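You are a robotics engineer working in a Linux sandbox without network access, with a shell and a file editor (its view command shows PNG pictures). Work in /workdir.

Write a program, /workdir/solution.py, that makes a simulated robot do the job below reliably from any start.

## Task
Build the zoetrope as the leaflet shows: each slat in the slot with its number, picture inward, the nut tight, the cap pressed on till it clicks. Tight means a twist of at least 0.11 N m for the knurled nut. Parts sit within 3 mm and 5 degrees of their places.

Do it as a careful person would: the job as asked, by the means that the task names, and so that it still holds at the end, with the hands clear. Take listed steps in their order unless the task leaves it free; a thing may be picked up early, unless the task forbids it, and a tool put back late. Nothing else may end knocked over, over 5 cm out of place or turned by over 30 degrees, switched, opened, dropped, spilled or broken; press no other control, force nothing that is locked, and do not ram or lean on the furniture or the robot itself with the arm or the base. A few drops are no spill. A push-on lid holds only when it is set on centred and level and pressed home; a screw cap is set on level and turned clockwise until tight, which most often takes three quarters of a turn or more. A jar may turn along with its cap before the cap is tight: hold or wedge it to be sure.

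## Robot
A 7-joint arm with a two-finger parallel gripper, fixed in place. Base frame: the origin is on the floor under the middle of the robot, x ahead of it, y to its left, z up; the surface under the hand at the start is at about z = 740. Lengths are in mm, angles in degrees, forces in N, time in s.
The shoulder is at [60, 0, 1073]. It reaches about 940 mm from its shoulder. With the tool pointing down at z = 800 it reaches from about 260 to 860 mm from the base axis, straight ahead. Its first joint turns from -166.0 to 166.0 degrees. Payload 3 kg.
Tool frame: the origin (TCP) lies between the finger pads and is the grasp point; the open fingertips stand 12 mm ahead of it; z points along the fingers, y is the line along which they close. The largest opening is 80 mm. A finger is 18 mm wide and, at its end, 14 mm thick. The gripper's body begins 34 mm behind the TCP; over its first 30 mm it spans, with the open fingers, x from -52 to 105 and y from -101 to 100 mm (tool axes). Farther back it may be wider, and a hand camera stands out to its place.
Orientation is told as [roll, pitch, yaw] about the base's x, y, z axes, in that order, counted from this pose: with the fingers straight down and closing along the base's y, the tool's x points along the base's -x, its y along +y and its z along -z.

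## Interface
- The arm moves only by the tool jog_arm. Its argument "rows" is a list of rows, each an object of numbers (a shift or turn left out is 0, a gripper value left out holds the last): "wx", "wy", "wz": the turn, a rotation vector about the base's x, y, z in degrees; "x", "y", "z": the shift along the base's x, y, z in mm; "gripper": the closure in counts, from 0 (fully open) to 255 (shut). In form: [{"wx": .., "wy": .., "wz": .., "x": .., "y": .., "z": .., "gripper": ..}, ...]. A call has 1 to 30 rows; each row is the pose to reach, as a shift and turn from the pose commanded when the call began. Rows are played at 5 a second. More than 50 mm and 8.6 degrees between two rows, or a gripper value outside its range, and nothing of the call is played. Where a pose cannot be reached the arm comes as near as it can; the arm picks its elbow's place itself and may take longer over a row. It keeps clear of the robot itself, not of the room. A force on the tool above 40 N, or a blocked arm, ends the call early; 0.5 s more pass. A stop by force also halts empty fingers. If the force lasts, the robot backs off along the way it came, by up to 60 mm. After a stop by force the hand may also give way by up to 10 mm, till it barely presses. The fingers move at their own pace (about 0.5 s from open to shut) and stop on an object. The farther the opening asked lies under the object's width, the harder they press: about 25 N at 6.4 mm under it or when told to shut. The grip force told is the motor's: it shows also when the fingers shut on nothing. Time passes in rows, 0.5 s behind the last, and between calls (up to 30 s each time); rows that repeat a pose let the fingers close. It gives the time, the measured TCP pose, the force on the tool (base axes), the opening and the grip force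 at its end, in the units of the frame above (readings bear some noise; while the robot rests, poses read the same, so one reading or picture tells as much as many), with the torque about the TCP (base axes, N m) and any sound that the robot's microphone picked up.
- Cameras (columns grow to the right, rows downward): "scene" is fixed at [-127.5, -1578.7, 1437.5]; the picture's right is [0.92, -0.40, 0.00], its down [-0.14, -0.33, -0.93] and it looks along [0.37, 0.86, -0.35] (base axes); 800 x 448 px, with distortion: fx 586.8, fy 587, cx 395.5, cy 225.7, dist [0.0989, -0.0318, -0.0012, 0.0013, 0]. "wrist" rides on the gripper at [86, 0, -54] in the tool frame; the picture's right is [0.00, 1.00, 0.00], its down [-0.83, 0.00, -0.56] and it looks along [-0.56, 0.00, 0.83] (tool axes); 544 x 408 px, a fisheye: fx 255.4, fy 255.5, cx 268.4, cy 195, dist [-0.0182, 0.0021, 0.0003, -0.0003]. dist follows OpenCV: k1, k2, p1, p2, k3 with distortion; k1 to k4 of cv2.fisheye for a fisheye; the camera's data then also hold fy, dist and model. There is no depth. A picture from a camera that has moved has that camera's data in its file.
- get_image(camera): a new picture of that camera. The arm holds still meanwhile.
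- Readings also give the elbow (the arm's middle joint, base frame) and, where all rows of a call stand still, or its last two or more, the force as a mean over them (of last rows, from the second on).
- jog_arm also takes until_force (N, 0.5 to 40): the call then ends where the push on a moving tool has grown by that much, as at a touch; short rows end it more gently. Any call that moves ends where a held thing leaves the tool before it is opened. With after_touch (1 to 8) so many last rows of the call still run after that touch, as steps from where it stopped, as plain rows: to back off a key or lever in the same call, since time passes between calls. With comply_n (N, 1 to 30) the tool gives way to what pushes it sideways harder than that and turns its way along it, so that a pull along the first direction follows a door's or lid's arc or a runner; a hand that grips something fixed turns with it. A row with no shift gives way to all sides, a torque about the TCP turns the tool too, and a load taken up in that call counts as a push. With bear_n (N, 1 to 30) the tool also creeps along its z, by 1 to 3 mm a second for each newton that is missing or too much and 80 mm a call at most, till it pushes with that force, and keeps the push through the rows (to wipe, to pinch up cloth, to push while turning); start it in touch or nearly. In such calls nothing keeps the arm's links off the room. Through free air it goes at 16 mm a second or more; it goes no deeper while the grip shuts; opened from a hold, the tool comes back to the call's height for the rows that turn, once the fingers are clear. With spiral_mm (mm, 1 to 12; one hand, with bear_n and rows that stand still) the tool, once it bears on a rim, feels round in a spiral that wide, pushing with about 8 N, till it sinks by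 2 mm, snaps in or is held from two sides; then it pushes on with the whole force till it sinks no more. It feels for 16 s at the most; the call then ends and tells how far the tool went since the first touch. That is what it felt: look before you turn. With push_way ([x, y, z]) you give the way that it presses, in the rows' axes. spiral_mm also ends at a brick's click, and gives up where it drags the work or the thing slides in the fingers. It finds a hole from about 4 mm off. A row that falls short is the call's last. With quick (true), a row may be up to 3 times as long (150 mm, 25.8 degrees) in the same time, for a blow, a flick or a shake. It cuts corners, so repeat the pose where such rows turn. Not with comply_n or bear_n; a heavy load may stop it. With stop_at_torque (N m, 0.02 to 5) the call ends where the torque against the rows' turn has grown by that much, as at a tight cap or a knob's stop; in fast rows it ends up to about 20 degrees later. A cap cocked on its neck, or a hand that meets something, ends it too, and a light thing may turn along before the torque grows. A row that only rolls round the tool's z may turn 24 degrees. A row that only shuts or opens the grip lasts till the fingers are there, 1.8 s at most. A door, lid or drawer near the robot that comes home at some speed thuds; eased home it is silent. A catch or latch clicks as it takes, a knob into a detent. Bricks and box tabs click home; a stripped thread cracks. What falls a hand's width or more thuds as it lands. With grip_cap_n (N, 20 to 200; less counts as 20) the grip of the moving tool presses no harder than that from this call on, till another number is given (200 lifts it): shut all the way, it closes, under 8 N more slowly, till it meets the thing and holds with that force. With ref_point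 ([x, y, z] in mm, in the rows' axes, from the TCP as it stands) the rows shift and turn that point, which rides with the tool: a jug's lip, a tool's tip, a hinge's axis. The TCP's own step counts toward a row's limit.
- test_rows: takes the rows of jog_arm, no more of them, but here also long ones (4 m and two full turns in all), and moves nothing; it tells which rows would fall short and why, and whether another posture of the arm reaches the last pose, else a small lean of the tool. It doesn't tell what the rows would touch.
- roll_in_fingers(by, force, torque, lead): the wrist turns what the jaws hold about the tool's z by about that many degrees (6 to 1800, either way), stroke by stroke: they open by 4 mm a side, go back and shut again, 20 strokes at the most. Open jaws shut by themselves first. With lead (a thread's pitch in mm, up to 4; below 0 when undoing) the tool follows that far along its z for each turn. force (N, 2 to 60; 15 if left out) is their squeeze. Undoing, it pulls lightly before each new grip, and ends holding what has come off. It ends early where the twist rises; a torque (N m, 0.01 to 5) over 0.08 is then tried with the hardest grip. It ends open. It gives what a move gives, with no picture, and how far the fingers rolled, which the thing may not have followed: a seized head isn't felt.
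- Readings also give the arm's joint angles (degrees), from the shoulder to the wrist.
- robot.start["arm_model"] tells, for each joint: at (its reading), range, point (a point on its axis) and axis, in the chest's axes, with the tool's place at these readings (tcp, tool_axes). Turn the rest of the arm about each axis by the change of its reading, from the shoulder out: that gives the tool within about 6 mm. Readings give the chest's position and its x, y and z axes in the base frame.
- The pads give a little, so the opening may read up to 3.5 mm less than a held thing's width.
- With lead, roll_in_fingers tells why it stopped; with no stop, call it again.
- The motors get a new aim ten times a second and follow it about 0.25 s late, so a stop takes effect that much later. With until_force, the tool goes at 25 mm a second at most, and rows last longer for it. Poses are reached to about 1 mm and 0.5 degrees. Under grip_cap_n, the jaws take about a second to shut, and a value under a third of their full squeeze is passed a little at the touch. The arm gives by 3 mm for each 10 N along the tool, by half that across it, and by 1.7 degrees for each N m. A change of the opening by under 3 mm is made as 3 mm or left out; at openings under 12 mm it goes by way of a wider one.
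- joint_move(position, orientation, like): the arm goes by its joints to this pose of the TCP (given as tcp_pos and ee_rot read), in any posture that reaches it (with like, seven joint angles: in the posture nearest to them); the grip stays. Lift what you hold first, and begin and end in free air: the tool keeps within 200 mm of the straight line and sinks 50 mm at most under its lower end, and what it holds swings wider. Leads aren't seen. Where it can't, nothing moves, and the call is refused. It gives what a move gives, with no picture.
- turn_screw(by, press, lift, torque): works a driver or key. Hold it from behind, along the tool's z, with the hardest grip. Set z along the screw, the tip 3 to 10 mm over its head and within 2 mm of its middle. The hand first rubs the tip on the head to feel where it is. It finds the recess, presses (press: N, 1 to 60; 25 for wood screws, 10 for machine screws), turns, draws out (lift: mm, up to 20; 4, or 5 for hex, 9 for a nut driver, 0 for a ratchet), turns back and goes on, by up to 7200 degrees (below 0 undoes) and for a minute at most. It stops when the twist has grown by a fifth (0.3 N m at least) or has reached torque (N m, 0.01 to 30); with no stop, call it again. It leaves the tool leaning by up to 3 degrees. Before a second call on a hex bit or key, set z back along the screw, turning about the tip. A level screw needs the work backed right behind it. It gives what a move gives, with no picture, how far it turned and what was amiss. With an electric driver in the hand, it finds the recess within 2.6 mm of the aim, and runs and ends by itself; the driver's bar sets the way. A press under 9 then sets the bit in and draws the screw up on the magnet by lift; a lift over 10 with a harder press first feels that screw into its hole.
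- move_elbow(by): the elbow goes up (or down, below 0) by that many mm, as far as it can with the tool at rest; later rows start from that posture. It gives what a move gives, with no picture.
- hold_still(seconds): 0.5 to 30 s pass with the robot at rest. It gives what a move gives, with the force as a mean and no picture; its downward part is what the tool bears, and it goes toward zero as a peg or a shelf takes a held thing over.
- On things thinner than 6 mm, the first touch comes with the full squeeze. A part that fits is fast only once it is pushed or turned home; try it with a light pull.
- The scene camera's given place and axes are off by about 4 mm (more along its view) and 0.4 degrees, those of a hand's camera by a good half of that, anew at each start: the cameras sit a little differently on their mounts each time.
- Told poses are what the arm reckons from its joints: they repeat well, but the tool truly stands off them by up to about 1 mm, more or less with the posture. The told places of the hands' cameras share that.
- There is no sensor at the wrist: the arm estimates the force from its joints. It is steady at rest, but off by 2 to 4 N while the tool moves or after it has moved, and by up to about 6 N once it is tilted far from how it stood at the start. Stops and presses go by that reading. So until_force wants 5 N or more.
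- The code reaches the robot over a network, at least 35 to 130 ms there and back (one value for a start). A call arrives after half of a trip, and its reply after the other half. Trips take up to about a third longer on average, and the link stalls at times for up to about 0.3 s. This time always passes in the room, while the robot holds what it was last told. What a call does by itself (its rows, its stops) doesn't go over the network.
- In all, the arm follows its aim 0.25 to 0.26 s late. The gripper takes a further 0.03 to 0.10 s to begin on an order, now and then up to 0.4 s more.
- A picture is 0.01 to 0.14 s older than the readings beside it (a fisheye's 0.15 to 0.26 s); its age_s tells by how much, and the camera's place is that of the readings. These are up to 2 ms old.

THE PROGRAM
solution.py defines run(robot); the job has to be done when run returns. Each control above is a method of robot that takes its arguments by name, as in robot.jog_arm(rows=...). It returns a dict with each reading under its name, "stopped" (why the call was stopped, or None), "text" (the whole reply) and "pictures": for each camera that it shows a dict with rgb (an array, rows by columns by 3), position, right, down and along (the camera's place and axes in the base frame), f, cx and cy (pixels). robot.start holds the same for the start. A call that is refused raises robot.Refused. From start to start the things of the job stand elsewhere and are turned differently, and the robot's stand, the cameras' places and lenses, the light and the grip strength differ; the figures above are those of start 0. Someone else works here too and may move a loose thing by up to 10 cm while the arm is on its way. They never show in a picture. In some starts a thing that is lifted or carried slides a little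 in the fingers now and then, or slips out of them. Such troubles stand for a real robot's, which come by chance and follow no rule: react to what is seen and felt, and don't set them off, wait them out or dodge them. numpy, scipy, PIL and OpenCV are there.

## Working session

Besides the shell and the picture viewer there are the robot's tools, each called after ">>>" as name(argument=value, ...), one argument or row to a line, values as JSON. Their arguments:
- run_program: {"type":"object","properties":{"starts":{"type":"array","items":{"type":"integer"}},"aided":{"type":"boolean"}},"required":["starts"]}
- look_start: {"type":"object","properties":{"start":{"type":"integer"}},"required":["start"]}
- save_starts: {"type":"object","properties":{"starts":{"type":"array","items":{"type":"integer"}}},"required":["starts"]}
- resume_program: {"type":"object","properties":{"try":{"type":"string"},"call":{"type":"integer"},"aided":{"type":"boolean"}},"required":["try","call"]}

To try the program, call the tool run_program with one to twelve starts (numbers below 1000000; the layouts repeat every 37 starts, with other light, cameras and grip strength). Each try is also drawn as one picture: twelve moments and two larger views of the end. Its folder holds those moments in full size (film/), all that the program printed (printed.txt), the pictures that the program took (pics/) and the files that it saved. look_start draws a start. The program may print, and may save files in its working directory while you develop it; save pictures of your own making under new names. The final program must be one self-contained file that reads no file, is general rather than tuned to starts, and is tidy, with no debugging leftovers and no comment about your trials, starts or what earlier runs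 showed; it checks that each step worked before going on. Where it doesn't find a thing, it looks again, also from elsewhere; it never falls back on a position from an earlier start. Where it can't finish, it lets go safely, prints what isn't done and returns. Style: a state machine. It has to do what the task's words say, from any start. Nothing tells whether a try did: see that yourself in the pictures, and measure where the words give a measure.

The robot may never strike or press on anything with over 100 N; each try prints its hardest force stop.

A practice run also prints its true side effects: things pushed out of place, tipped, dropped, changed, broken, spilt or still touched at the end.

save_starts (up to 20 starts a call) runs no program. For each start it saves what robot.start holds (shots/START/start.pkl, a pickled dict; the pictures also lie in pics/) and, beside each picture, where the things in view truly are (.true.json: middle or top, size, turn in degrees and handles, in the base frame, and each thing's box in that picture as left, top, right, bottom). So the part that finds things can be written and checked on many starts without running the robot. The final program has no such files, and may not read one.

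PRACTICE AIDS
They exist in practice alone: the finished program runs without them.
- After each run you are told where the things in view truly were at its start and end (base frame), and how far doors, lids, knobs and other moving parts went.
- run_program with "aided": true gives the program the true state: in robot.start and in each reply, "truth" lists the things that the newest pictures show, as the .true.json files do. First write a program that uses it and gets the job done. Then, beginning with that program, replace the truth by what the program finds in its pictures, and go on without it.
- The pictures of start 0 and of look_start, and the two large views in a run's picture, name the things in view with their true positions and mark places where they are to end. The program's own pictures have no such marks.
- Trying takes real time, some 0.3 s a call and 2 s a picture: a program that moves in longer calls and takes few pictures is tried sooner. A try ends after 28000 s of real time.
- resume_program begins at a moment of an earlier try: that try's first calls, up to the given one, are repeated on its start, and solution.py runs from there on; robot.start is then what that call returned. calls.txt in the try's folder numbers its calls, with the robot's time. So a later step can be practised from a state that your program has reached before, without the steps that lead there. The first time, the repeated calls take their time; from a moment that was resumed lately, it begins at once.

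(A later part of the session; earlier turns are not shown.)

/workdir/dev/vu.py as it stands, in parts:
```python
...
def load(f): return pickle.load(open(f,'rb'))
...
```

```bash
cd /workdir && cat src/30_arm.py src/40_calib.py src/50_edges.py
```

```text
# ---------------------------------------------------------------- the arm

class Chain:
    """The arm's kinematics, from the model that the robot tells at the start."""

    def __init__(self, start):
        model = start["arm_model"]
        chest = np.array(start["chest position"], float)
        axes = np.array(start["chest axes"], float).T
        self.rest = np.array(model["at"], float)
        self.limits = np.array(model["range"], float)
        self.points = chest + np.array(model["point"], float) @ axes.T
        self.axes = np.array(model["axis"], float) @ axes.T
        self.axes /= np.linalg.norm(self.axes, axis=1, keepdims=True)
        self.tcp = chest + axes @ model["tcp"]
        self.tool = axes @ np.array(model["tool_axes"], float).T
        self.shoulder = self.points[1]
        self.cross = np.array([np.cross(np.eye(3), axis) for axis in self.axes])

    def forward(self, joints):
        """The tool's place and axes, and each joint's point and axis."""
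        spin, shift = np.eye(3), np.zeros(3)
        points, axes = np.empty((7, 3)), np.empty((7, 3))
        for i, a in enumerate(np.radians(joints - self.rest)):
            points[i], axes[i] = spin @ self.points[i] + shift, spin @ self.axes[i]
            k = self.cross[i]
            spin = spin @ (np.eye(3) + np.sin(a) * k + (1 - np.cos(a)) * k @ k)
            shift = points[i] - spin @ self.points[i]
        return spin @ self.tcp + shift, spin @ self.tool, points, axes

    def azimuth(self, point):
        return bearing_of(point - self.shoulder)

    def polar(self, reach, azimuth, z):
        return at(self.shoulder + reach * heading(azimuth), z)

    def solve(self, place, axes, near=None):
        """Elbow-up joint angles for a pose, or None if it is out of reach."""
        behind = place - 207 * axes[:, 2] - self.shoulder
        along = behind @ axes[:, 2]
        if np.hypot(along, np.sqrt(max(behind @ behind - along ** 2, 0)) - 88) > 717:
            return None
        if near is None:
            azimuth = bearing_of(behind)
            roll = wrap(azimuth - bearing_of(axes[:, 1]) + 90 + 45) - 45
            near = [azimuth, 20, 0, 110, 0, 45, roll]
        joints = np.array(near, float)
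        for _ in range(40):
            tip, tool, points, pivots = self.forward(joints)
            miss = np.r_[place - tip, 200 * np.radians(turn_between(tool, axes)), -30 * np.radians(joints[2])]
            if np.linalg.norm(miss[:6]) < 0.3 and abs(miss[6]) < 3:
                break
            slope = np.vstack([np.cross(pivots, tip - points).T, 200 * pivots.T, 30 * np.eye(7)[2]])
            step = np.degrees(np.linalg.solve(slope.T @ slope + 20 * np.eye(7), slope.T @ miss))
            joints += step * min(1.0, 25 / (np.abs(step).max() + 1e-9))
            joints[3] = max(joints[3], 33.0)
        else:
            return None
        inside = (joints > self.limits[:, 0] + 4) & (joints < self.limits[:, 1] - 4)
        return joints if inside.all() else None


class Arm:
    """Moves in absolute poses, and keeps track of the pose last commanded."""

    def __init__(self, robot):
        self.robot = robot
        self.chain = Chain(robot.start)
        self.mount = np.zeros(6)
        self.sounds = []
        self._note(robot.start)
        self.aim, self.aim_axes = self.place, self.axes

    def _note(self, reply):
        self.reply = reply
        self.place = np.array(reply["tcp_pos"], float)
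        roll, lean, yaw = reply["ee_rot"]
        self.axes = tool_axes(yaw, lean, roll)
        self.joints = np.array(reply["joint angles"], float)
        self.force = np.array(reply["wrist_force"], float)
        self.gap = float(reply["finger_gap"])
        return reply

    def call(self, name, **arguments):
        """A control that leaves the commanded pose where the tool ends up."""
        self._note(getattr(self.robot, name)(**arguments))
        self.aim, self.aim_axes = self.place, self.axes
        return self.reply

    def play(self, poses, opening=None, **options):
        """Plays poses as rows; tells whether all of them were reached."""
        for first in range(0, len(poses), 30):
            rows = []
            for place, axes in poses[first:first + 30]:
                values = np.r_[place - self.aim, turn_between(self.aim_axes, axes)]
                rows.append(dict(zip(("x", "y", "z", "wx", "wy", "wz"), map(float, values))))
                if opening is not None:
                    rows[-1]["gripper"] = int(round(255 * (1 - opening / 80)))
            reply = self._note(self.robot.jog_arm(rows=rows, **options))
            if reply["stopped"] or "out of reach" in reply["text"] or "bear_n" in options:
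                self.aim, self.aim_axes = self.place, self.axes
                return False
            self.aim, self.aim_axes = place, axes
        return True

    def line(self, place, axes=None, step=25.0, swing=6.0, rest=0, **options):
        """A straight move, of at most step mm and swing degrees a row."""
        shift = np.asarray(place, float) - self.aim
        spin = np.zeros(3) if axes is None else turn_between(self.aim_axes, axes)
        count = int(max(1, np.ceil(np.linalg.norm(shift) / step), np.ceil(np.linalg.norm(spin) / swing)))
        shares = [i / count for i in range(1, count + 1)] + [1.0] * rest
        return self.play([(self.aim + s * shift, turn(s * spin) @ self.aim_axes) for s in shares], **options)

    def shift(self, by, **options):
        return self.line(self.aim + by, **options)

    def fingers(self, opening, rows=3):
        self.play([(self.aim, self.aim_axes)] * rows, opening)

    def swing_to(self, place, axes, joints):
        """A move by the joints, which also sets the elbow right."""
        angles = Rotation.from_matrix(axes @ TOOL_DOWN).as_euler("xyz", degrees=True)
        reply = self.call("joint_move", position=[float(v) for v in place],
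                          orientation=[float(v) for v in angles], like=[float(v) for v in joints])
        if reply["stopped"] or np.linalg.norm(self.place - place) > 4:
            return False
        self.aim, self.aim_axes = np.array(place, float), axes
        return True

    def settle(self, seconds=0.5):
        self._note(self.robot.hold_still(seconds=seconds))

    def look(self):
        self.settle()
        return View(self.robot.get_image(camera="wrist")["pictures"]["wrist"], self.mount, self.gap)


# ---------------------------------------------------------------- camera calibration

def match_patches(views, centre, z, half, search, ring):
    """Pairs of pixels that show the same mark on a level ring round the centre."""
    grid = level_grid(centre, z, half, 1.0)
    radius = np.hypot(grid[..., 0] - centre[0], grid[..., 1] - centre[1])
    patch, margin = 12, 13 + search
    usable = (radius > ring[0]) & (radius < ring[1])
    usable &= np.pad(np.ones(np.array(radius.shape) - 2 * margin, bool), margin)
    plans, seen = [], []
    for view in views:
        plan, shown = view.sample(grid, np.log(view.rgb.mean(2) + 8))
        shown &= np.linalg.norm(grid - view.origin, axis=-1) < 1.7 * (view.origin[2] - z)
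        plans.append(blur(plan, 1.2) - blur(plan, 5))
        seen.append(usable & (cv2.erode(shown.astype(np.uint8), np.ones((25, 25))) > 0))
    pairs = []
    for a, plan in enumerate(plans):
        corners = cv2.goodFeaturesToTrack(plan, 80, 0.002, 14, mask=seen[a].astype(np.uint8), blockSize=7)
        for u, v in [] if corners is None else corners[:, 0].astype(int):
            mark = plan[v - patch:v + patch + 1, u - patch:u + patch + 1]
            for b in (b for b in range(a + 1, len(plans)) if seen[b][v, u]):
                wide = patch + search
                fit = cv2.matchTemplate(plans[b][v - wide:v + wide + 1, u - wide:u + wide + 1], mark,
                                        cv2.TM_CCOEFF_NORMED)
                _, best, _, (j, i) = cv2.minMaxLoc(fit)
                if best < 0.75 or min(i, j) == 0 or max(i, j) == 2 * search:
                    continue
                n = fit[i - 1:i + 2, j - 1:j + 2]
                mixed = (n[2, 2] + n[0, 0] - n[2, 0] - n[0, 2]) / 4
                curve = np.array([[n[2, 1] + n[0, 1] - 2 * best, mixed], [mixed, n[1, 2] + n[1, 0] - 2 * best]])
                if np.linalg.eigvalsh(-curve)[0] < 0.02:
                    continue
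                peak = np.array([i, j]) - search - np.linalg.solve(curve, [n[2, 1] - n[0, 1], n[1, 2] - n[1, 0]]) / 2
                pairs.append((a, b, z, *views[a].pixels(grid[v, u]), *views[b].pixels(grid[v, u] + [*peak, 0])))
    return pairs


def calibrate(pictures, centre, table):
    """The mount's error and the table's height that make these pictures of the disk agree.

    Also tells the median disagreement that is left, in mm.
    """
    unknown = np.zeros(9)
    spread = np.array([30, 30, 30, 3, 3, 3, 30, 10, 10.0])
    for search, scale in ((13, 1.0), (4, 0.3)):
        views = [View(picture, unknown) for picture in pictures]
        level = table + unknown[6]
        pairs = np.array(match_patches(views, centre, level + DISK_FLOOR, 100, search, (35, 68))
                         + match_patches(views, centre, level, 230, search, (125, 260)))
        if len(pairs) < 100:
            return np.zeros(6), table, np.inf
        heights = pairs[:, 2] - level

        def spots(x, which, pixels):
            normal = np.array([x[7] / 1000, x[8] / 1000, 1])
            found = np.empty((len(pairs), 2))
            for k, picture in enumerate(pictures):
                view, mine = View(picture, x), which == k
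                rays = view.rays(pixels[mine])
                depth = ((at(centre, table + x[6]) - view.origin) @ normal + heights[mine]) / (rays @ normal)
                found[mine] = (view.origin + rays * depth[:, None])[:, :2]
            return found

        def misfit(x):
            gaps = spots(x, pairs[:, 0], pairs[:, 3:5]) - spots(x, pairs[:, 1], pairs[:, 5:7])
            return np.r_[gaps.ravel(), x / spread]

        result = least_squares(misfit, unknown, loss="cauchy", f_scale=scale)
        unknown = result.x
    return unknown[:6], table + unknown[6], float(np.median(np.abs(result.fun)))


# ---------------------------------------------------------------- fitting outlines

def edge_offsets(view, points, normals, reach, lines=False):
    """How far along its normal each point's sharpest edge (or dark line) lies, and how sharp it is."""
    distance = np.linalg.norm(points - view.origin, axis=1).mean()
    step = distance / view.focal[0] / 3
    ticks = np.arange(-round(reach / step) - 5, round(reach / step) + 6) * step
    along = np.cross(normals, points - view.origin)
    along *= 3 * step / np.linalg.norm(along, axis=1, keepdims=True)
    line = points[:, None] + ticks[:, None] * normals[:, None]
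    colours, shown = view.sample(line)
    colours = (colours + view.sample(line + along[:, None])[0] + view.sample(line - along[:, None])[0]) / 3
    if lines:
        bright = np.log(cv2.GaussianBlur(colours.max(2), (0, 0), 1.5, sigmaY=1e-3) + 10)
        sharp = (bright[:, 8:] + bright[:, :-8]) / 2 - bright[:, 4:-4]
    else:
        colours = cv2.GaussianBlur(colours, (0, 0), 1.5, sigmaY=1e-3)
        change = np.linalg.norm(colours[:, 5:-3] - colours[:, 3:-5], axis=2)
        sharp = change / (np.linalg.norm(colours, axis=2).mean(1, keepdims=True) + 10)
    peak = sharp[:, 1:-1].argmax(1) + 1
    before, top, after = (sharp[np.arange(len(peak)), peak + k] for k in (-1, 0, 1))
    bend = np.minimum(before + after - 2 * top, -1e-9)
    offsets = ticks[4:-4][peak] + step * np.clip((before - after) / (2 * bend), -1, 1)
    found = shown.all(1) & (top >= before) & (top >= after)
    return offsets, np.where(found, top, 0.0), shown.all(1)


def robust_solve(slopes, values, weights, scale, prior):
    """Weighted least squares that lets go of outliers; prior holds each unknown's spread."""
    answer = np.zeros(slopes.shape[1])
    for width in (4, 2, 1, 1, 1):
        w = weights / (1 + ((values - slopes @ answer) / (width * scale)) ** 2) ** 2
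        answer = np.linalg.solve((slopes.T * w) @ slopes + np.diag((scale / np.array(prior)) ** 2),
                                 (slopes.T * w) @ values)
    return answer, values - slopes @ answer


def fit_circles(views, centre, circles, reach, clear=None):
    """The common centre of level circles (radius, z), and the share of each that is seen sharply."""
    centre = np.array(centre[:2], float)
    grown = np.zeros(len(circles))
    for reach in (reach, max(reach / 2, 1.0), 1.0):
        slopes, values, weights, owners, visible = [], [], [], [], []
        for view in views:
            for k, (radius, z) in enumerate(circles):
                normals = heading(np.linspace(0, 360, int(np.clip(4 * radius, 24, 120)), endpoint=False))
                points = at(centre, z) + (radius + grown[k]) * normals
                offsets, sharp, shown = edge_offsets(view, points, normals, min(reach, 0.7 * radius))
                if clear is not None:
                    shown &= clear(view, points)
                slopes.append(np.c_[normals[:, :2], np.tile(np.eye(len(circles))[k], (len(points), 1))])
                values.append(offsets + grown[k])
                weights.append(np.clip(sharp / 0.08, 0, 1) ** 2 * shown)
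                owners.append(np.full(len(points), k))
                visible.append(shown)
        slopes, values, weights, owners, visible = map(np.concatenate, (slopes, values, weights, owners, visible))
        answer, left = robust_solve(slopes, values, weights, reach / 4, [20, 20] + [0.15] * len(circles))
        centre, grown = centre + answer[:2], answer[2:]
    good = (weights > 0.1) & (abs(left) < 0.6)
    return centre, [good[owners == k].sum() / max(visible[owners == k].sum(), 12) for k in range(len(circles))], grown
```

```bash
cd /workdir && cat dev/xlib.py dev/x4.py dev/x12.py dev/x13.py; cat dev/pm.py
```

```text
import pickle, os, time
np.set_printoptions(precision=2, suppress=True, linewidth=170)
def keep(arm, name):
    v = arm.look()
    pickle.dump(dict(pic=v.picture, p=arm.place, R=arm.axes, gap=arm.gap, mount=arm.mount), open(name + '.pkl', 'wb'))
    return v
def show(arm, tag=''):
    l = arm.reply
    print(tag, 't', l['t'], 'p', l['tcp_pos'], 'r', l['ee_rot'], 'F', l['wrist_force'], 'M', l['moment'], 'gap', l['finger_gap'], l['grasp_force'], 'stop', l['stopped'], [ln for ln in l['text'].split('\n') if 'sound' in ln or 'heard' in ln])
def goto(arm, place, axes, high=1000):
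    place = np.array(place, float)
    if arm.place[2] < high - 1:
        arm.line(at(arm.aim, high), step=45)
    top = at(place, max(high, place[2]))
    q = arm.chain.solve(top, axes)
    assert q is not None, 'no ik'
    assert arm.swing_to(top, axes, q), arm.reply['text']
    if place[2] < top[2] - 0.5:
        arm.line(place, step=40)
def view_pose(target, yaw, lean, dist):
    R = tool_axes(yaw, lean)
    along = R @ np.array([-0.56, 0, 0.83])
    return np.array(target, float) - dist * along - R @ np.array([86, 0, -54.]), R
def resumed(robot, start=0, mount='/workdir/tmp/m0b.npy'):
    st = pickle.load(open('/workdir/shots/%d/start.pkl' % start, 'rb'))
    if 'arm_model' not in robot.start:
        robot.start = dict(robot.hold_still(seconds=0.5), arm_model=st['arm_model'])
    arm = Arm(robot)
    m = np.load(mount)
    arm.mount = m[:6]
    return arm, m[6]
def truth(robot, names):
    o = robot.get_image(camera='wrist')
    for t in o.get('truth', []):
        if any(n in t['name'] for n in names): print('   TRUE', t)
foot = np.array([462.3, 12.3, 0])
def lower(arm, z, tag, f=12, step=4):
    arm.line(at(foot, z), step=step, until_force=f); show(arm, tag)
    arm.settle(); show(arm, tag + ' rest')
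def pick(arm, table, guess, R, circles, tcp_z, width, tag, xoff=0, high=960):
    goto(arm, at(guess, table + 130), R, high)
    v = keep(arm, tag + 'a')
    c, s, g = fit_circles([v], guess, circles, 3); print(tag, c, s, g)
    arm.line(at(c, table + tcp_z + 25), opening=width + 20)
    v = keep(arm, tag + 'b')
    c, s, g = fit_circles([v], c, circles, 2); print(tag, c, s, g)
    off = heading(bearing_of(R[:, 0])) * xoff
    arm.line(at(c, table + tcp_z) - off, step=15, rest=2)
    arm.fingers(0, 4); show(arm, tag + ' shut')
    keep(arm, tag + 'c')
    arm.shift([0, 0, 40], step=15)
    keep(arm, tag + 'd'); show(arm, tag + ' up')
def drum_guess(views, centre, z):
    theta = np.arange(0, 360, 2.0)
    pts = at(centre, z) + np.array([32, 38, 44, 74.])[:, None, None] * heading(theta)
    total = 0
    for v in views:
        c, ok = v.sample(pts)
        chroma = (c @ np.exp(2j * np.pi * np.arange(3) / 3)) / (c.sum(-1) + 20)
        total += (chroma * ok * np.exp(1j * np.radians(theta))).sum()
    return np.degrees(np.angle(total))
def fit_drum(views, centre, angle, z, reach=5):
    centre = np.array(centre[:2], float)
    for reach in (reach, 2, 1.2):
        S, V, W = [], [], []
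        for v in views:
            a, r = [m.ravel() for m in np.meshgrid(angle + 15 + 30 * np.arange(12), np.arange(34, 76, 4.0))]
            pts = at(centre, z) + r[:, None] * heading(a); n = heading(a + 90)
            off, sharp, ok = edge_offsets(v, pts, n, reach, lines=True)
            S.append(np.c_[n[:, :2], np.radians(r)]); V.append(off); W.append(np.clip(sharp / 0.15, 0, 1) ** 2)
        S, V, W = map(np.concatenate, (S, V, W))
        x, left = robust_solve(S, V, W, reach / 4, [10, 10, 20])
        centre, angle = centre + x[:2], angle + x[2]
    return centre, angle, ((W > 0.2) & (abs(left) < 0.5)).sum()
def brief(r, tag=''): print(tag, '   ', [l for l in r['text'].split('\n') if not l.startswith(('chest','elbow','joint','mean','t:','moment','stops'))])
def slats(robot, c, a):
    o = robot.get_image(camera='wrist')
    L = [(int(round((a - bearing_of(np.array(t['centre'][:2]) - c)) / 30)) % 12 + 1, round(np.hypot(t['centre'][0]-462.3, t['centre'][1]-12.7)), t['tilt']) for t in o['truth'] if 'slat' in t['name'] and t['centre'][2] > 810]
    print('      ', ' '.join('%d:%d/%d' % x for x in sorted(L)), [t['tilt'] for t in o['truth'] if 'disk' in t['name']])
    return L
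SL = {7:(565,415,-90),2:(565,363,-90),11:(565,311,-90),4:(565,259,-90),9:(565,207,-90),5:(565,155,-90),12:(548,-162,-84),1:(554,-214,-84),8:(559,-266,-84),3:(564,-317,-84),10:(570,-369,-84),6:(575,-421,-84)}
def slats(robot, c, a):
    o = robot.get_image(camera='wrist')
    L = [(int(round((a - bearing_of(np.array(t['centre'][:2]) - c)) / 30)) % 12 + 1, round(np.hypot(t['centre'][0]-462.3, t['centre'][1]-12.7)), t['tilt']) for t in o['truth'] if 'slat' in t['name'] and t['centre'][2] > 810]
    print('      ', ' '.join('%d:%d/%d' % x for x in sorted(L)), [t['tilt'] for t in o['truth'] if 'disk' in t['name']])
def run(robot):
    arm, table = resumed(robot)
    table = 739.5
    c = np.array([461.6, 12.8]); a = -28.2
    zf = table + 74.2
    ch = arm.chain
    def slotpose(k, a, flip):
        slot = a - 30 * (k - 1)
        return at(c, 0) + 87.9 * heading(slot), tool_axes(slot + (90 if flip else -90))
    def ok(p, R): return ch.solve(at(p, 900), R) is not None and ch.solve(at(p, 990), R) is not None
    for k in range(1, 13):
        x, y, yaw = SL[k]
        p = np.array([x - 0.6, y, 0])
        for flip in (1, 0):
            R = tool_axes(yaw + 180 * flip)
            q, R2 = slotpose(k, a, flip)
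            if ok(p, R) and ok(q, R2): break
        else:
            print('no way', k); return
        goto(arm, at(p, 875), R, 990); arm.fingers(24)
        arm.line(at(p, table + 102 - 8), step=15, rest=2)
        arm.fingers(0, 3)
        arm.shift([0, 0, 25], step=8); keep(arm, 's%dd' % k)
        if arm.gap < 3: print('lost', k); return
        goto(arm, at(q, table + 82.7 + 88 + 8), R2, 1020); v = keep(arm, 's%de' % k)
        c, a, n = fit_drum([v], c, a, zf, 3); print(k, end=' ')
        q, R2 = slotpose(k, a, flip)
        arm.line(at(q, arm.aim[2]), R2, rest=2)
        arm.line(at(q, 905), step=2, until_force=7); arm.line(at(q, 902.2), step=1, rest=3); print('   at', arm.place, arm.force)
        if arm.place[2] > 904: print('stuck'); keep(arm, 'stuck'); return
        if k < 12 and not all(ch.solve(at(slotpose(k + 1, a, f)[0], 900), tool_axes(0)) is not None for f in (0, 1)):
            by = 0
            while by < 30 * (12 - k) and ok(*slotpose(k, a + by + 30, flip)): by += 30
            print('turn', by)
            z = arm.aim[2]
            arm.play([(at(slotpose(k, a + d, flip)[0], z), slotpose(k, a + d, flip)[1]) for d in list(np.arange(3, by + 0.1, 3)) + [by] * 2]); brief(arm.reply)
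            a += by
        arm.fingers(20)
        arm.shift([0, 0, 50]); v = keep(arm, 's%dh' % k)
        c, a, n = fit_drum([v], c, a, zf, 3); slats(robot, c, a)
    goto(arm, at(c, 1000), tool_axes(90), 1000); keep(arm, 'all')
    o = robot.get_image(camera='wrist')
    print([(t['centre'], t['tilt']) for t in o['truth'] if 'slat' in t['name'] and t['centre'][2] > 810])
    arm.settle()
def run(robot):
    arm, table = resumed(robot)
    table = 739.5
    c = np.array([461.4, 13.0]); a = 178
    zf = table + 74.2
    ch = arm.chain
    v = keep(arm, 'a'); c, a, n = fit_drum([v], c, a, zf, 3); print(c, a, n)
    L = slats(robot, c, a)
    def slotpose(k, a, flip):
        slot = a - 30 * (k - 1)
        return at(c, 0) + 87.9 * heading(slot), tool_axes(slot + (90 if flip else -90))
    def ok(p, R): return ch.solve(at(p, 900), R) is not None and ch.solve(at(p, 990), R) is not None
    for k in [7, 4, 3, 2, 1]:
        for flip in (1, 0):
            q, R = slotpose(k, a, flip)
            if ok(q, R): break
        else:
            print('no reach', k); 
            q, R = slotpose(k, a, 1)
            if 0: continue
        if ok(q, R): goto(arm, at(q, 935), R, 950)
        else: arm.line(at(q, 950), R); brief(arm.reply)
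        arm.fingers(26); keep(arm, 'b%d' % k)
        arm.line(at(q, 908), step=10, rest=2)
        arm.fingers(8, 6); brief(arm.reply)
        arm.fingers(22)
        arm.shift([0, 0, 30]); keep(arm, 'c%d' % k); slats(robot, c, a)
    goto(arm, at(c, 1000), tool_axes(90), 1000); keep(arm, 'all'); slats(robot, c, a)
    h = np.array([383.7, -222.8])
    d = a + 15 + 180
    R = tool_axes(d - 90)
    goto(arm, at(at(h, 0) + 92 * heading(d), 800), R, 1000); arm.fingers(36)
    arm.line(at(arm.aim, table + 14), step=10, rest=2)
    arm.fingers(0)
    arm.shift([0, 0, 30], step=10)
    goto(arm, at(at(c, 0) + 92 * heading(d), 931), R, 980); v = keep(arm, 'h4')
    print(fit_circles([v], c, [(99.5, 931), (84, 931)], 4))
    for j in range(14):
        arm.shift([0, 0, -2], rest=2); print(arm.place, arm.force)
        if j % 2: keep(arm, 'j%d' % j); slats(robot, c, a)
        if arm.force[2] > 3: break
    keep(arm, 'h5')
    arm.fingers(24); arm.shift([0, 0, 40]); keep(arm, 'h6'); slats(robot, c, a)
    goto(arm, at(c, 1000), tool_axes(90), 1000); keep(arm, 'h7'); slats(robot, c, a)
    arm.settle()
import sys; sys.path.insert(0,'/workdir/dev')
from vu import *
# usage: pm.py run cols scale names...
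run=sys.argv[1]; cols=int(sys.argv[2]); s=float(sys.argv[3])
import glob
run=glob.glob('/workdir/runs/%s_*'%run)[0] if '/' not in run else run
ims=[]
for n in sys.argv[4:]:
    im=load('%s/%s.pkl'%(run,n))['pic']['rgb'].copy()
    im=cv2.resize(im,None,fx=s,fy=s,interpolation=cv2.INTER_CUBIC)
    cv2.putText(im,n,(5,20),0,0.7,(255,255,0),2)
    ims.append(im)
save('/workdir/tmp/a.png',mont(ims,cols))
```

```bash
cd /workdir && cat dev/vu.py dev/mos.py dev/e3.py dev/x1.py dev/x4r.py dev/x9.py; ls runs; python3 -c "
import pickle
d=pickle.load(open('shots/0/start.pkl','rb'))
print(d.keys()); print(d['text'])
import json
print(open('shots/0/pics/000_wrist.true.json').read()[:3000] if True else '')
"; ls shots/0 shots/0/pics
```

```text
import pickle,cv2,numpy as np
def load(f): return pickle.load(open(f,'rb'))
def Kof(p): return np.array([[p['f'],0,p['cx']],[0,p['fy'],p['cy']],[0,0,1.]])
def proj(p,X):
    X=np.asarray(X,float); d=X-p['position']
    x=d@p['right'];y=d@p['down'];z=d@p['along']
    r=np.hypot(x,y)+1e-9; th=np.arctan2(r,z); k=p['dist']
    td=th*(1+k[0]*th**2+k[1]*th**4+k[2]*th**6+k[3]*th**8)
    return np.stack([p['cx']+p['f']*td*x/r,p['cy']+p['fy']*td*y/r],-1)
def ray(p,uv):
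    uv=np.asarray(uv,float); x=(uv[...,0]-p['cx'])/p['f']; y=(uv[...,1]-p['cy'])/p['fy']
    td=np.hypot(x,y)+1e-12; th=td.copy(); k=p['dist']
    for _ in range(6): th=td/(1+k[0]*th**2+k[1]*th**4+k[2]*th**6+k[3]*th**8)
    s=np.sin(th)/td
    return (x*s)[...,None]*p['right']+(y*s)[...,None]*p['down']+np.cos(th)[...,None]*p['along']
def onz(p,uv,z):
    d=ray(p,uv); return p['position']+d*((z-p['position'][2])/d[...,2])[...,None]
def plane(p,o,u,v,W,H,interp=cv2.INTER_CUBIC):
    j,i=np.meshgrid(np.arange(W),np.arange(H))
    X=np.asarray(o,float)+j[...,None]*np.asarray(u,float)+i[...,None]*np.asarray(v,float)
    m=proj(p,X).astype(np.float32)
    return cv2.remap(p['rgb'],m[...,0],m[...,1],interp)
def pin(p,f=700,W=1400,H=1000,flip=True):
    s=-1 if flip else 1
    o=p['position']+p['along']*f-s*p['right']*W/2-s*p['down']*H/2
    return plane(p,o,s*p['right'],s*p['down'],W,H)
def save(f,im,s=1):
    if s!=1: im=cv2.resize(im,None,fx=s,fy=s,interpolation=cv2.INTER_CUBIC)
    cv2.imwrite(f,im[:,:,::-1] if im.ndim==3 else im)
def mont(ims,cols):
    h=max(i.shape[0] for i in ims); w=max(i.shape[1] for i in ims)
    rows=(len(ims)+cols-1)//cols
    M=np.zeros((rows*h,cols*w,3),np.uint8)
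    for i,im in enumerate(ims):
        if im.ndim==2: im=np.dstack([im]*3)
        M[i//cols*h:i//cols*h+im.shape[0],i%cols*w:i%cols*w+im.shape[1]]=im
    return M
from vu import *
import os
def mosaic(s,res=2.5,z=745):
    W,H=int(2000/res),int(1200/res)
    j,i=np.meshgrid(np.arange(W),np.arange(H))
    X=np.stack([1050-i*res,1000-j*res,z+0*i],-1).astype(float)
    best=np.zeros((H,W)); out=np.zeros((H,W,3),np.uint8)
    for k in range(11):
        f=f'../data/{s}/s{k}.pkl'
        if not os.path.exists(f): continue
        p=load(f)['pic']; m=proj(p,X).astype(np.float32)
        ok=(m[...,1]>2)&(m[...,1]<250)&(np.hypot(m[...,0]-p['cx'],m[...,1]-p['cy'])<255)
        sc=ok/np.linalg.norm(X-p['position'],axis=-1)
        im=cv2.remap(p['rgb'],m[...,0],m[...,1],1)
        u=sc>best; out[u]=im[u]; best[u]=sc[u]
    cv2.putText(out,str(s),(5,25),0,1,(255,255,0),2)
    return out
if __name__=='__main__':
    save('../tmp/a.png',mont([mosaic(s) for s in [1,3,5,14,24,27,29,30,32]],3))
    T=load('../data/T.pkl')
    for s in range(37):
        o=[]
        for k,v in T[s].items():
            if 'leaflet' in k or 'holder' in k: continue
            r=max(np.hypot(t['centre'][0]-60,t['centre'][1]) for t in v)
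            if r>780: o.append((k.split()[-1],round(r)))
        if o: print(s,o)
def polar_go(a,r,az,z,yaw,pitch=0,roll=0):
    p0=a.p; R0_=a.R
    r0=np.hypot(p0[0]-60,p0[1]); az0=np.degrees(np.arctan2(p0[1],p0[0]-60))
    y0=a.last['ee_rot'][2]
    while y0-az0>215: y0-=360
    while y0-az0<-145: y0+=360
    pi0=a.last['ee_rot'][1]; ro0=a.last['ee_rot'][0]
    n=int(np.ceil(max(1,(abs(np.radians(az-az0))*max(r,r0)+abs(r-r0)+abs(z-p0[2]))/45,(abs(yaw-y0)+abs(pitch-pi0)+abs(roll-ro0))/8)))
    P=[]
    for i in range(1,n+1):
        f=i/n; A=np.radians(az0+(az-az0)*f); rr=r0+(r-r0)*f
        P.append((np.array([60+rr*np.cos(A),rr*np.sin(A),p0[2]+(z-p0[2])*f]),rot_of([ro0+(roll-ro0)*f,pi0+(pitch-pi0)*f,y0+(yaw-y0)*f])))
    while P:
        Q=P[:18]; P=P[18:]
        if not P: Q=Q+[Q[-1]]*2
        rows=[]
        for p,R in Q:
            d=p-a.p; w=Rot.from_matrix(R@a.R.T).as_rotvec(degrees=True)
            rows.append(dict(zip(['x','y','z','wx','wy','wz'],map(float,[*d,*w]))))
        a.jog(rows)
def run(robot):
    a=Arm(robot)
    disk=[t for t in robot.start['truth'] if 'disk' in t['name']][0]['centre']
    a.go([a.p[0],a.p[1],1060])
    for i,az in enumerate([95,60,25,-10,-45]):
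        polar_go(a,400,az,1060,az); a.pic('s%d'%i)
    for i,az in enumerate([-50,-21,8,37,66,95]):
        polar_go(a,660,az,1060,az,20); a.pic('s%d'%(i+5))
    r=np.hypot(disk[0]-60,disk[1]); az=np.degrees(np.arctan2(disk[1],disk[0]-60))
    polar_go(a,r,az,1000,az)
    for i,(dy,z,pi) in enumerate([(-90,990,0),(-90,900,0),(0,900,0),(90,900,0),(180,900,0),(90,990,0),(0,930,25),(0,930,-20)]):
        polar_go(a,r+pi*3,az,z,az+dy,pi); a.pic('c%d'%i)
        if i in(1,4): print(a.last['joint angles'])
def run(robot):
    arm = Arm(robot)
    disk = np.array([396, 229, 740.])
    az = arm.chain.azimuth(disk)
    pics = []
    poses = [(-90, 990, 0, (0, 0)), (-90, 900, 0, (30, -30)), (0, 900, 0, (0, 50)), (0, 930, 25, (75, -40)), (90, 900, 0, (-30, -30)), (90, 990, 0, (0, 60)), (180, 900, 0, (0, 0)), (90, 930, 22, (0, 60))]
    for i, (dy, z, lean, off) in enumerate(poses):
        p = at(disk + off[0] * heading(az) + off[1] * heading(az + 90), z)
        R = tool_axes(az + dy, lean)
        q = arm.chain.solve(p, R)
        if q is None: continue
        if i == 0: goto(arm, p, R)
        else: print(arm.swing_to(p, R, q))
        pics.append(keep(arm, 'c%d' % i).picture)
    t0 = time.time()
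    mount, table, res = calibrate(pics, disk, 740.0)
    print('mount', mount.round(2), table, res, time.time() - t0)
    arm.mount = mount
    np.save('/workdir/tmp/m0b.npy', np.r_[mount, table])
    foot = np.array([463, 12, 740.])
    for i, (yaw, lean, z) in enumerate([(180, 0, 930), (90, 0, 930), (0, 0, 930), (0, 28, 930), (90, 28, 930), (-90, 28, 930)]):
        goto(arm, at(foot, z), tool_axes(yaw, lean), 930)
        v = keep(arm, 'f%d' % i)
        print('foot', fit_circles([v], foot, [(67, table + 8.3)], 4))
    col = np.array([498, 369, 740.])
    for i, (yaw, lean, z) in enumerate([(180, 28, 900), (180, 28, 830), (180, 28, 800)]):
        if i == 0: goto(arm, at(col, z), tool_axes(yaw, lean), 960)
        else: arm.line(at(col, z))
        v = keep(arm, 'k%d' % i)
        print('col', fit_circles([v], col, [(18, table + 36), (4.2, table + 36)], 3))
    show(arm)
    print(arm.reply['text'])
def run(robot):
    arm, table = resumed(robot)
    table = 739.5
    R = tool_axes(90, 0)
    pick(arm, table, [677, 202], tool_axes(180, 0), [(15, table + 10), (4, table + 10)], 13.5, 30, 'b', 0)
    goto(arm, at(foot, 877 + 13.5 + 6), R, 960); keep(arm, 'b1'); show(arm, 'over')
    lower(arm, 846, 'bear'); keep(arm, 'b2')
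    arm.fingers(46); arm.line(at(foot, 900)); keep(arm, 'b3')
    truth(robot, ['bearing'])
    pick(arm, table, [396, 229], tool_axes(120, 0), [(16, table + 34), (4.15, table + 34)], 30, 32, 'd', 0)
    goto(arm, at(foot, 877 + 30 + 6), R, 960); keep(arm, 'd1')
    lower(arm, 845, 'disk'); keep(arm, 'd2')
    arm.fingers(48); arm.line(at(foot, 920)); keep(arm, 'd3')
    truth(robot, ['disk'])
    pick(arm, table, [635, -464], tool_axes(96, 0), [(12, table + 9), (4, table + 9)], 13.5, 24, 'c', 0)
    goto(arm, at(foot, 877 + 13.5 + 6), R, 960); keep(arm, 'c1'); show(arm, 'over')
    lower(arm, 850, 'collar'); keep(arm, 'c2')
    arm.fingers(40); arm.line(at(foot, 900)); keep(arm, 'c3')
    truth(robot, ['collar'])
    pick(arm, table, [401, -428], tool_axes(0, 0), [(14, table + 14), (3.1, table + 14)], 13.5, 28, 'n', 0)
    goto(arm, at(foot, 877 + 13.5 + 6), R, 960); keep(arm, 'n1'); show(arm, 'over')
    lower(arm, 860, 'nut', 8, 2); keep(arm, 'n2')
    truth(robot, ['nut'])
    show(arm)
SL = {7:(565,415,-90),2:(565,363,-90),11:(565,311,-90),4:(565,259,-90),9:(565,207,-90),5:(565,155,-90),12:(548,-162,-84),1:(554,-214,-84),8:(559,-266,-84),3:(564,-317,-84),10:(570,-369,-84),6:(575,-421,-84)}
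def run(robot):
    arm, table = resumed(robot)
    table = 739.5
    c = np.array([461.3, 13.0]); a = -27.8
    zf = table + 74.2
    ch = arm.chain
    def slotpose(k, a, flip):
        slot = a - 30 * (k - 1)
        return at(c, 0) + 87.9 * heading(slot), tool_axes(slot + (90 if flip else -90))
    def ok(p, R): return ch.solve(at(p, 900), R) is not None and ch.solve(at(p, 990), R) is not None
    for k in range(2, 13):
        x, y, yaw = SL[k]
        p = np.array([x - 0.6, y, 0])
        for flip in (1, 0):
            R = tool_axes(yaw + 180 * flip)
            q, R2 = slotpose(k, a, flip)
            if ok(p, R) and ok(q, R2): break
        else:
            print('no way', k); return
        goto(arm, at(p, 875), R, 990); arm.fingers(24)
        arm.line(at(p, table + 102 - 8), step=15, rest=2)
        arm.fingers(0, 3)
        arm.shift([0, 0, 25], step=8); keep(arm, 's%dd' % k)
        if arm.gap < 3: print('lost', k); return
        goto(arm, at(q, table + 82.7 + 88 + 8), R2, 1020); v = keep(arm, 's%de' % k)
        c, a, n = fit_drum([v], c, a, zf, 3); print(k, flip, c, a, n)
        q, R2 = slotpose(k, a, flip)
        arm.line(at(q, arm.aim[2]), R2, rest=2)
        arm.line(at(q, 895), step=2, until_force=7); brief(arm.reply)
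        if arm.place[2] > 904: print('stuck'); keep(arm, 'stuck'); return
        if k < 12 and not all(ch.solve(at(slotpose(k + 1, a, f)[0], 900), tool_axes(0)) is not None for f in (0, 1)):
            by = 0
            while by < 30 * (12 - k) and ok(*slotpose(k, a + by + 30, flip)): by += 30
            print('turn', by)
            arm.shift([0, 0, 1])
            z = arm.aim[2]
            arm.play([(at(slotpose(k, a + d, flip)[0], z), slotpose(k, a + d, flip)[1]) for d in list(np.arange(3, by + 0.1, 3)) + [by] * 2]); brief(arm.reply)
            a += by
        arm.fingers(20)
        arm.shift([0, 0, 50]); v = keep(arm, 's%dh' % k)
        c, a, n = fit_drum([v], c, a, zf, 3); print('   after', c, a, n)
    goto(arm, at(c, 1000), tool_axes(90), 1000); keep(arm, 'all')
    o = robot.get_image(camera='wrist')
    print([(t['centre'], t['tilt']) for t in o['truth'] if 'slat' in t['name'] and t['centre'][2] > 810])
    arm.settle()
002_start1
004_start0
005_start0
006_start0
006_start1
006_start2
006_start24
007_start10
007_start11
007_start12
007_start13
007_start3
007_start4
007_start5
007_start6
007_start7
007_start8
007_start9
008_start14
008_start15
008_start16
008_start17
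008_start18
008_start19
008_start20
008_start21
008_start22
008_start23
008_start25
009_start26
009_start27
009_start28
009_start29
009_start30
009_start31
009_start32
009_start33
009_start34
009_start35
009_start36
010_start4
011_start0
012_start0
013_start0
014_start0
015_start0
016_start0
017_start0
018_start0
019_start0
020_start0
021_start0
022_start0
023_start0
024_start0
025_start0
026_start0
027_start0
028_start0
029_start0
dict_keys(['stopped', 'text', 't', 'tcp_pos', 'ee_rot', 'wrist_force', 'moment', 'finger_gap', 'grasp_force', 'joint angles', 'elbow', 'chest position', 'chest axes', 'pictures', 'arm_model'])
t: 0.0
tcp_pos: [412.7, 255.3, 1056.0]
ee_rot: [0.0, 0.0, 0.0]
wrist_force: [0.0, 0.0, 0.0]
moment: [0.0, 0.0, 0.0]
finger_gap: 80.1
grasp_force: 0.1
joint angles: [34.1, -18.3, 1.8, 140.7, 0.7, 57.6, 35.4]
elbow: [41.0, -10.0, 1399.1]
chest position: [-0.2, -0.1, 1073.0]
chest axes: [[1.0, -0.0002, 0.0], [0.0002, 1.0, 0.0], [0.0, 0.0, 1.0]]
{"time_s": 0.0, "things": [{"name": "iron foot", "centre": [463.0, 12.0, 809.0], "size": [134.0, 134.0, 137.0], "yaw": 15.0, "tilt": 0, "foot_top_z": [740.0, 877.0], "box": [82, 96, 166, 182]}, {"name": "wooden column", "centre": [498.0, 369.0, 758.0], "size": [36.0, 36.0, 36.0], "yaw": -89.0, "tilt": 0, "foot_top_z": [740.0, 776.0], "box": [326, 144, 354, 173]}, {"name": "thrust bearing", "centre": [677.0, 202.0, 745.0], "size": [30.0, 30.0, 10.0], "yaw": 76.0, "tilt": 0, "foot_top_z": [740.0, 750.0], "box": [234, 229, 249, 243]}, {"name": "slotted drum disk", "centre": [396.0, 229.0, 757.0], "size": [201.0, 201.0, 34.0], "yaw": -88.0, "tilt": 0, "foot_top_z": [740.0, 774.0], "box": [175, 25, 323, 156]}, {"name": "nylon collar", "centre": [635.0, -464.0, 744.0], "size": [24.0, 24.0, 9.0], "yaw": -85.0, "tilt": 0, "foot_top_z":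 [740.0, 749.0]}, {"name": "picture slat", "centre": [554.0, -214.0, 794.0], "size": [41.0, 5.0, 96.0], "yaw": -84.0, "tilt": 0, "foot_top_z": [746.0, 842.0], "box": [31, 188, 62, 217]}, {"name": "picture slat", "centre": [565.0, 363.0, 794.0], "size": [41.0, 5.0, 96.0], "yaw": -90.0, "tilt": 0, "foot_top_z": [746.0, 842.0], "box": [319, 192, 356, 228]}, {"name": "picture slat", "centre": [564.0, -317.0, 794.0], "size": [41.0, 5.0, 96.0], "yaw": -84.0, "tilt": 0, "foot_top_z": [746.0, 842.0], "box": [11, 193, 39, 219]}, {"name": "picture slat", "centre": [565.0, 259.0, 794.0], "size": [41.0, 5.0, 96.0], "yaw": -90.0, "tilt": 0, "foot_top_z": [746.0, 842.0], "box": [256, 192, 286, 228]}, {"name": "picture slat", "centre": [565.0, 155.0, 794.0], "size": [41.0, 5.0, 96.0], "yaw": -90.0, "tilt": 0, "foot_top_z": [746.0, 842.0], "box": [185, 192, 221, 228]}, {"name": "picture slat", "centre": [575.0, -421.0, 794.0], "size": [41.0, 5.0, 96.0], "yaw": -84.0, "tilt": 0, "foot_top_z": [746.0, 842.0], "box": [-4, 196, 21, 221]}, {"name": "picture slat", "centre": [565.0, 415.0, 794.0], "size": [41.0, 5.0, 96.0], "yaw": -90.0, "tilt": 0, "foot_top_z": [746.0, 842.0], "box": [348, 192, 387, 227]}, {"name": "picture slat", "centre": [559.0, -266.0, 794.0], "size": [41.0, 5.0, 96.0], "yaw": -84.0, "tilt": 0, "foot_top_z": [746.0, 842.0], "box": [20, 191, 50, 218]}, {"name": "picture slat", "centre": [565.0, 207.0, 794.0], "size": [41.0, 5.0, 96.0], "yaw": -90.0, "tilt": 0, "foot_top_z": [746.0, 842.0], "box": [220, 192, 251, 228]}, {"name": "picture slat", "centre": [570.0, -369.0, 794.0], "size": [41.0, 5.0, 96.0], "yaw": -84.0, "tilt": 0, "foot_top_z": [746.0, 842.0], "box": [3, 195, 29, 220]}, {"name": "picture slat", "centre": [565.0, 311.0, 794.0], "size": [41.0, 5.0, 96.0], "yaw":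 -90.0, "tilt": 0, "foot_top_z": [746.0, 842.0], "box": [288, 192, 322, 228]}]}
shots/0:
pics
start.pkl

shots/0/pics:
000_scene.json
000_scene.png
000_scene.true.json
000_wrist.json
000_wrist.png
000_wrist.true.json
```

View /workdir/start0/pics/000_scene.png

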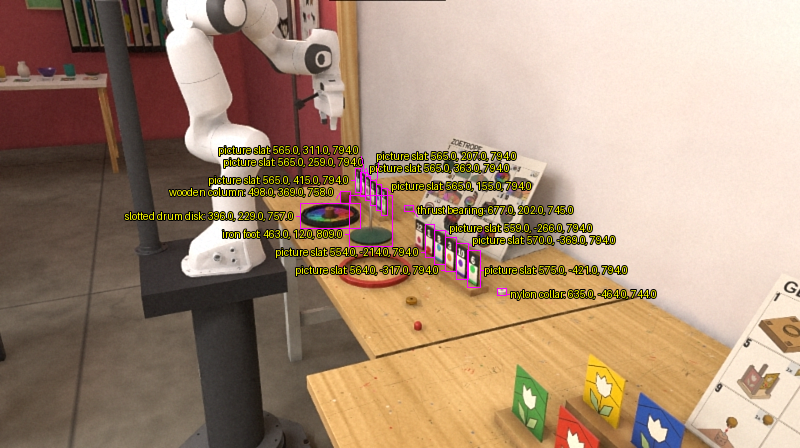

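View /workdir/start0/pics/000_wrist.png

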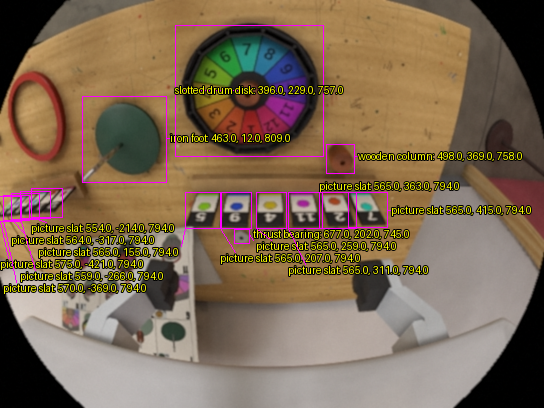

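```bash
cd /workdir && ls runs/005_start0/*.pkl runs/025_start0/*.pkl runs/028_start0/*.pkl | tr '\n' ' '; ls tmp; cat runs/028_start0/printed.txt | cut -c1-220
```

```text
runs/005_start0/bear0.pkl runs/005_start0/cap0.pkl runs/005_start0/col0.pkl runs/005_start0/collar0.pkl runs/005_start0/disk0.pkl runs/005_start0/disk1.pkl runs/005_start0/disk2.pkl runs/005_start0/foot0.pkl runs/005_start0/foot1.pkl runs/005_start0/foot2.pkl runs/005_start0/g100.pkl runs/005_start0/g200.pkl runs/005_start0/g255.pkl runs/005_start0/hoop0.pkl runs/005_start0/hoop1.pkl runs/005_start0/nut0.pkl runs/005_start0/nut1.pkl runs/005_start0/slat0.pkl runs/005_start0/slat1.pkl runs/005_start0/slat2.pkl runs/005_start0/slat3.pkl runs/005_start0/slat4.pkl runs/025_start0/h0.pkl runs/025_start0/h1.pkl runs/025_start0/h2.pkl runs/025_start0/h3.pkl runs/025_start0/h4.pkl runs/025_start0/h5.pkl runs/025_start0/h6.pkl runs/025_start0/h7.pkl runs/025_start0/j1.pkl runs/025_start0/j3.pkl runs/025_start0/j5.pkl runs/025_start0/j7.pkl runs/028_start0/all.pkl runs/028_start0/s10d.pkl runs/028_start0/s10e.pkl runs/028_start0/s10h.pkl runs/028_start0/s11d.pkl runs/028_start0/s11e.pkl runs/028_start0/s11h.pkl runs/028_start0/s12d.pkl runs/028_start0/s12e.pkl runs/028_start0/s12h.pkl runs/028_start0/s1d.pkl runs/028_start0/s1e.pkl runs/028_start0/s1h.pkl runs/028_start0/s2d.pkl runs/028_start0/s2e.pkl runs/028_start0/s2h.pkl runs/028_start0/s3d.pkl runs/028_start0/s3e.pkl runs/028_start0/s3h.pkl runs/028_start0/s4d.pkl runs/028_start0/s4e.pkl runs/028_start0/s4h.pkl runs/028_start0/s5d.pkl runs/028_start0/s5e.pkl runs/028_start0/s5h.pkl runs/028_start0/s6d.pkl runs/028_start0/s6e.pkl runs/028_start0/s6h.pkl runs/028_start0/s7d.pkl runs/028_start0/s7e.pkl runs/028_start0/s7h.pkl runs/028_start0/s8d.pkl runs/028_start0/s8e.pkl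 runs/028_start0/s8h.pkl runs/028_start0/s9d.pkl runs/028_start0/s9e.pkl runs/028_start0/s9h.pkl a.png
b.png
c.png
l0.png
l1.png
l2.png
l3.png
m0.npy
m0b.npy
m_scene_0.png
m_scene_12.png
m_wrist_0.png
m_wrist_12.png
v1.png
x0.npy
1    at [539.5 -29.1 902.1] [-1.7  1.3  0.7]
       1:91/4 [0]
2    at [507.8 -61.8 902.2] [-1.2  2.1  1. ]
       1:86/1 2:87/0 [0]
3    at [463.6 -75.1 902.6] [-0.5  0.7  1.9]
       1:91/4 2:91/4 3:88/0 [0]
4    at [418.2 -62.9 902.1] [-0.6  0.9 -0.6]
       1:91/5 2:91/5 3:92/5 4:91/5 [1]
5    at [385.2 -29.8 902.8] [0.4 1.1 0.4]
turn 210
     ['tcp_pos: [505.8, 89.6, 902.8]', 'ee_rot: [-0.2, 0.1, 149.4]', 'wrist_force: [0.5, 0.6, -1.3]', 'finger_gap: 4.9', 'grasp_force: 25.1']
       1:91/4 2:92/4 3:91/4 4:91/4 5:88/0 [0]
6    at [538.1  56.8 902.4] [-0.9  1.   0. ]
       1:91/4 2:92/5 3:91/5 4:91/5 5:88/0 6:88/0 [0]
7    at [549.6  12.1 902.5] [-0.3  0.7  0.2]
       1:91/4 2:92/5 3:92/5 4:91/5 5:88/0 6:88/0 7:91/4 [0]
8    at [537.7 -31.5 902.4] [-0.6  1.3  0.4]
       1:91/4 2:92/4 3:91/4 4:91/4 5:88/1 6:87/0 7:91/4 8:87/0 [0]
9    at [505.3 -63.5 902.4] [-1.   0.7 -0.3]
       1:91/4 2:92/4 3:91/4 4:91/4 5:88/0 6:87/0 7:91/4 8:87/0 9:87/0 [0]
10    at [460.7 -75.1 902.5] [-0.7  1.6  0.5]
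       1:91/4 2:92/4 3:92/4 4:91/4 5:88/0 6:87/0 7:91/4 8:87/0 9:88/0 10:88/0 [0]
11    at [416.2 -62.5 901.4] [-1.2  1.   0. ]
       1:91/4 2:92/4 3:92/4 4:91/4 5:88/0 6:88/0 7:91/4 8:87/0 9:87/0 10:88/0 11:88/0 [0]
12    at [384.5 -29.1 901.5] [-0.4  1.2  0. ]
       1:91/4 2:92/4 3:91/4 4:91/4 5:88/0 6:88/0 7:91/4 8:87/0 9:87/0 10:88/0 11:88/0 12:89/0 [0]
[([371.0, 16.0, 862.0], 4), ([384.0, 61.0, 862.0], 4), ([419.0, 93.0, 862.0], 4), ([465.0, 104.0, 862.0], 4), ([508.0, 88.0, 862.0], 0), ([539.0, 55.0, 862.0], 0), ([553.0, 10.0, 862.0], 4), ([536.0, -33.0, 862.0], 0), (
```

```bash
cd /workdir && python3 dev/pm.py 028 2 1.5 all s12e s12h s4h && cp tmp/a.png tmp/b.png && python3 dev/pm.py 025 3 1.1 h0 h2 h4 h5 h6 h7
```

```text
(no output)
```

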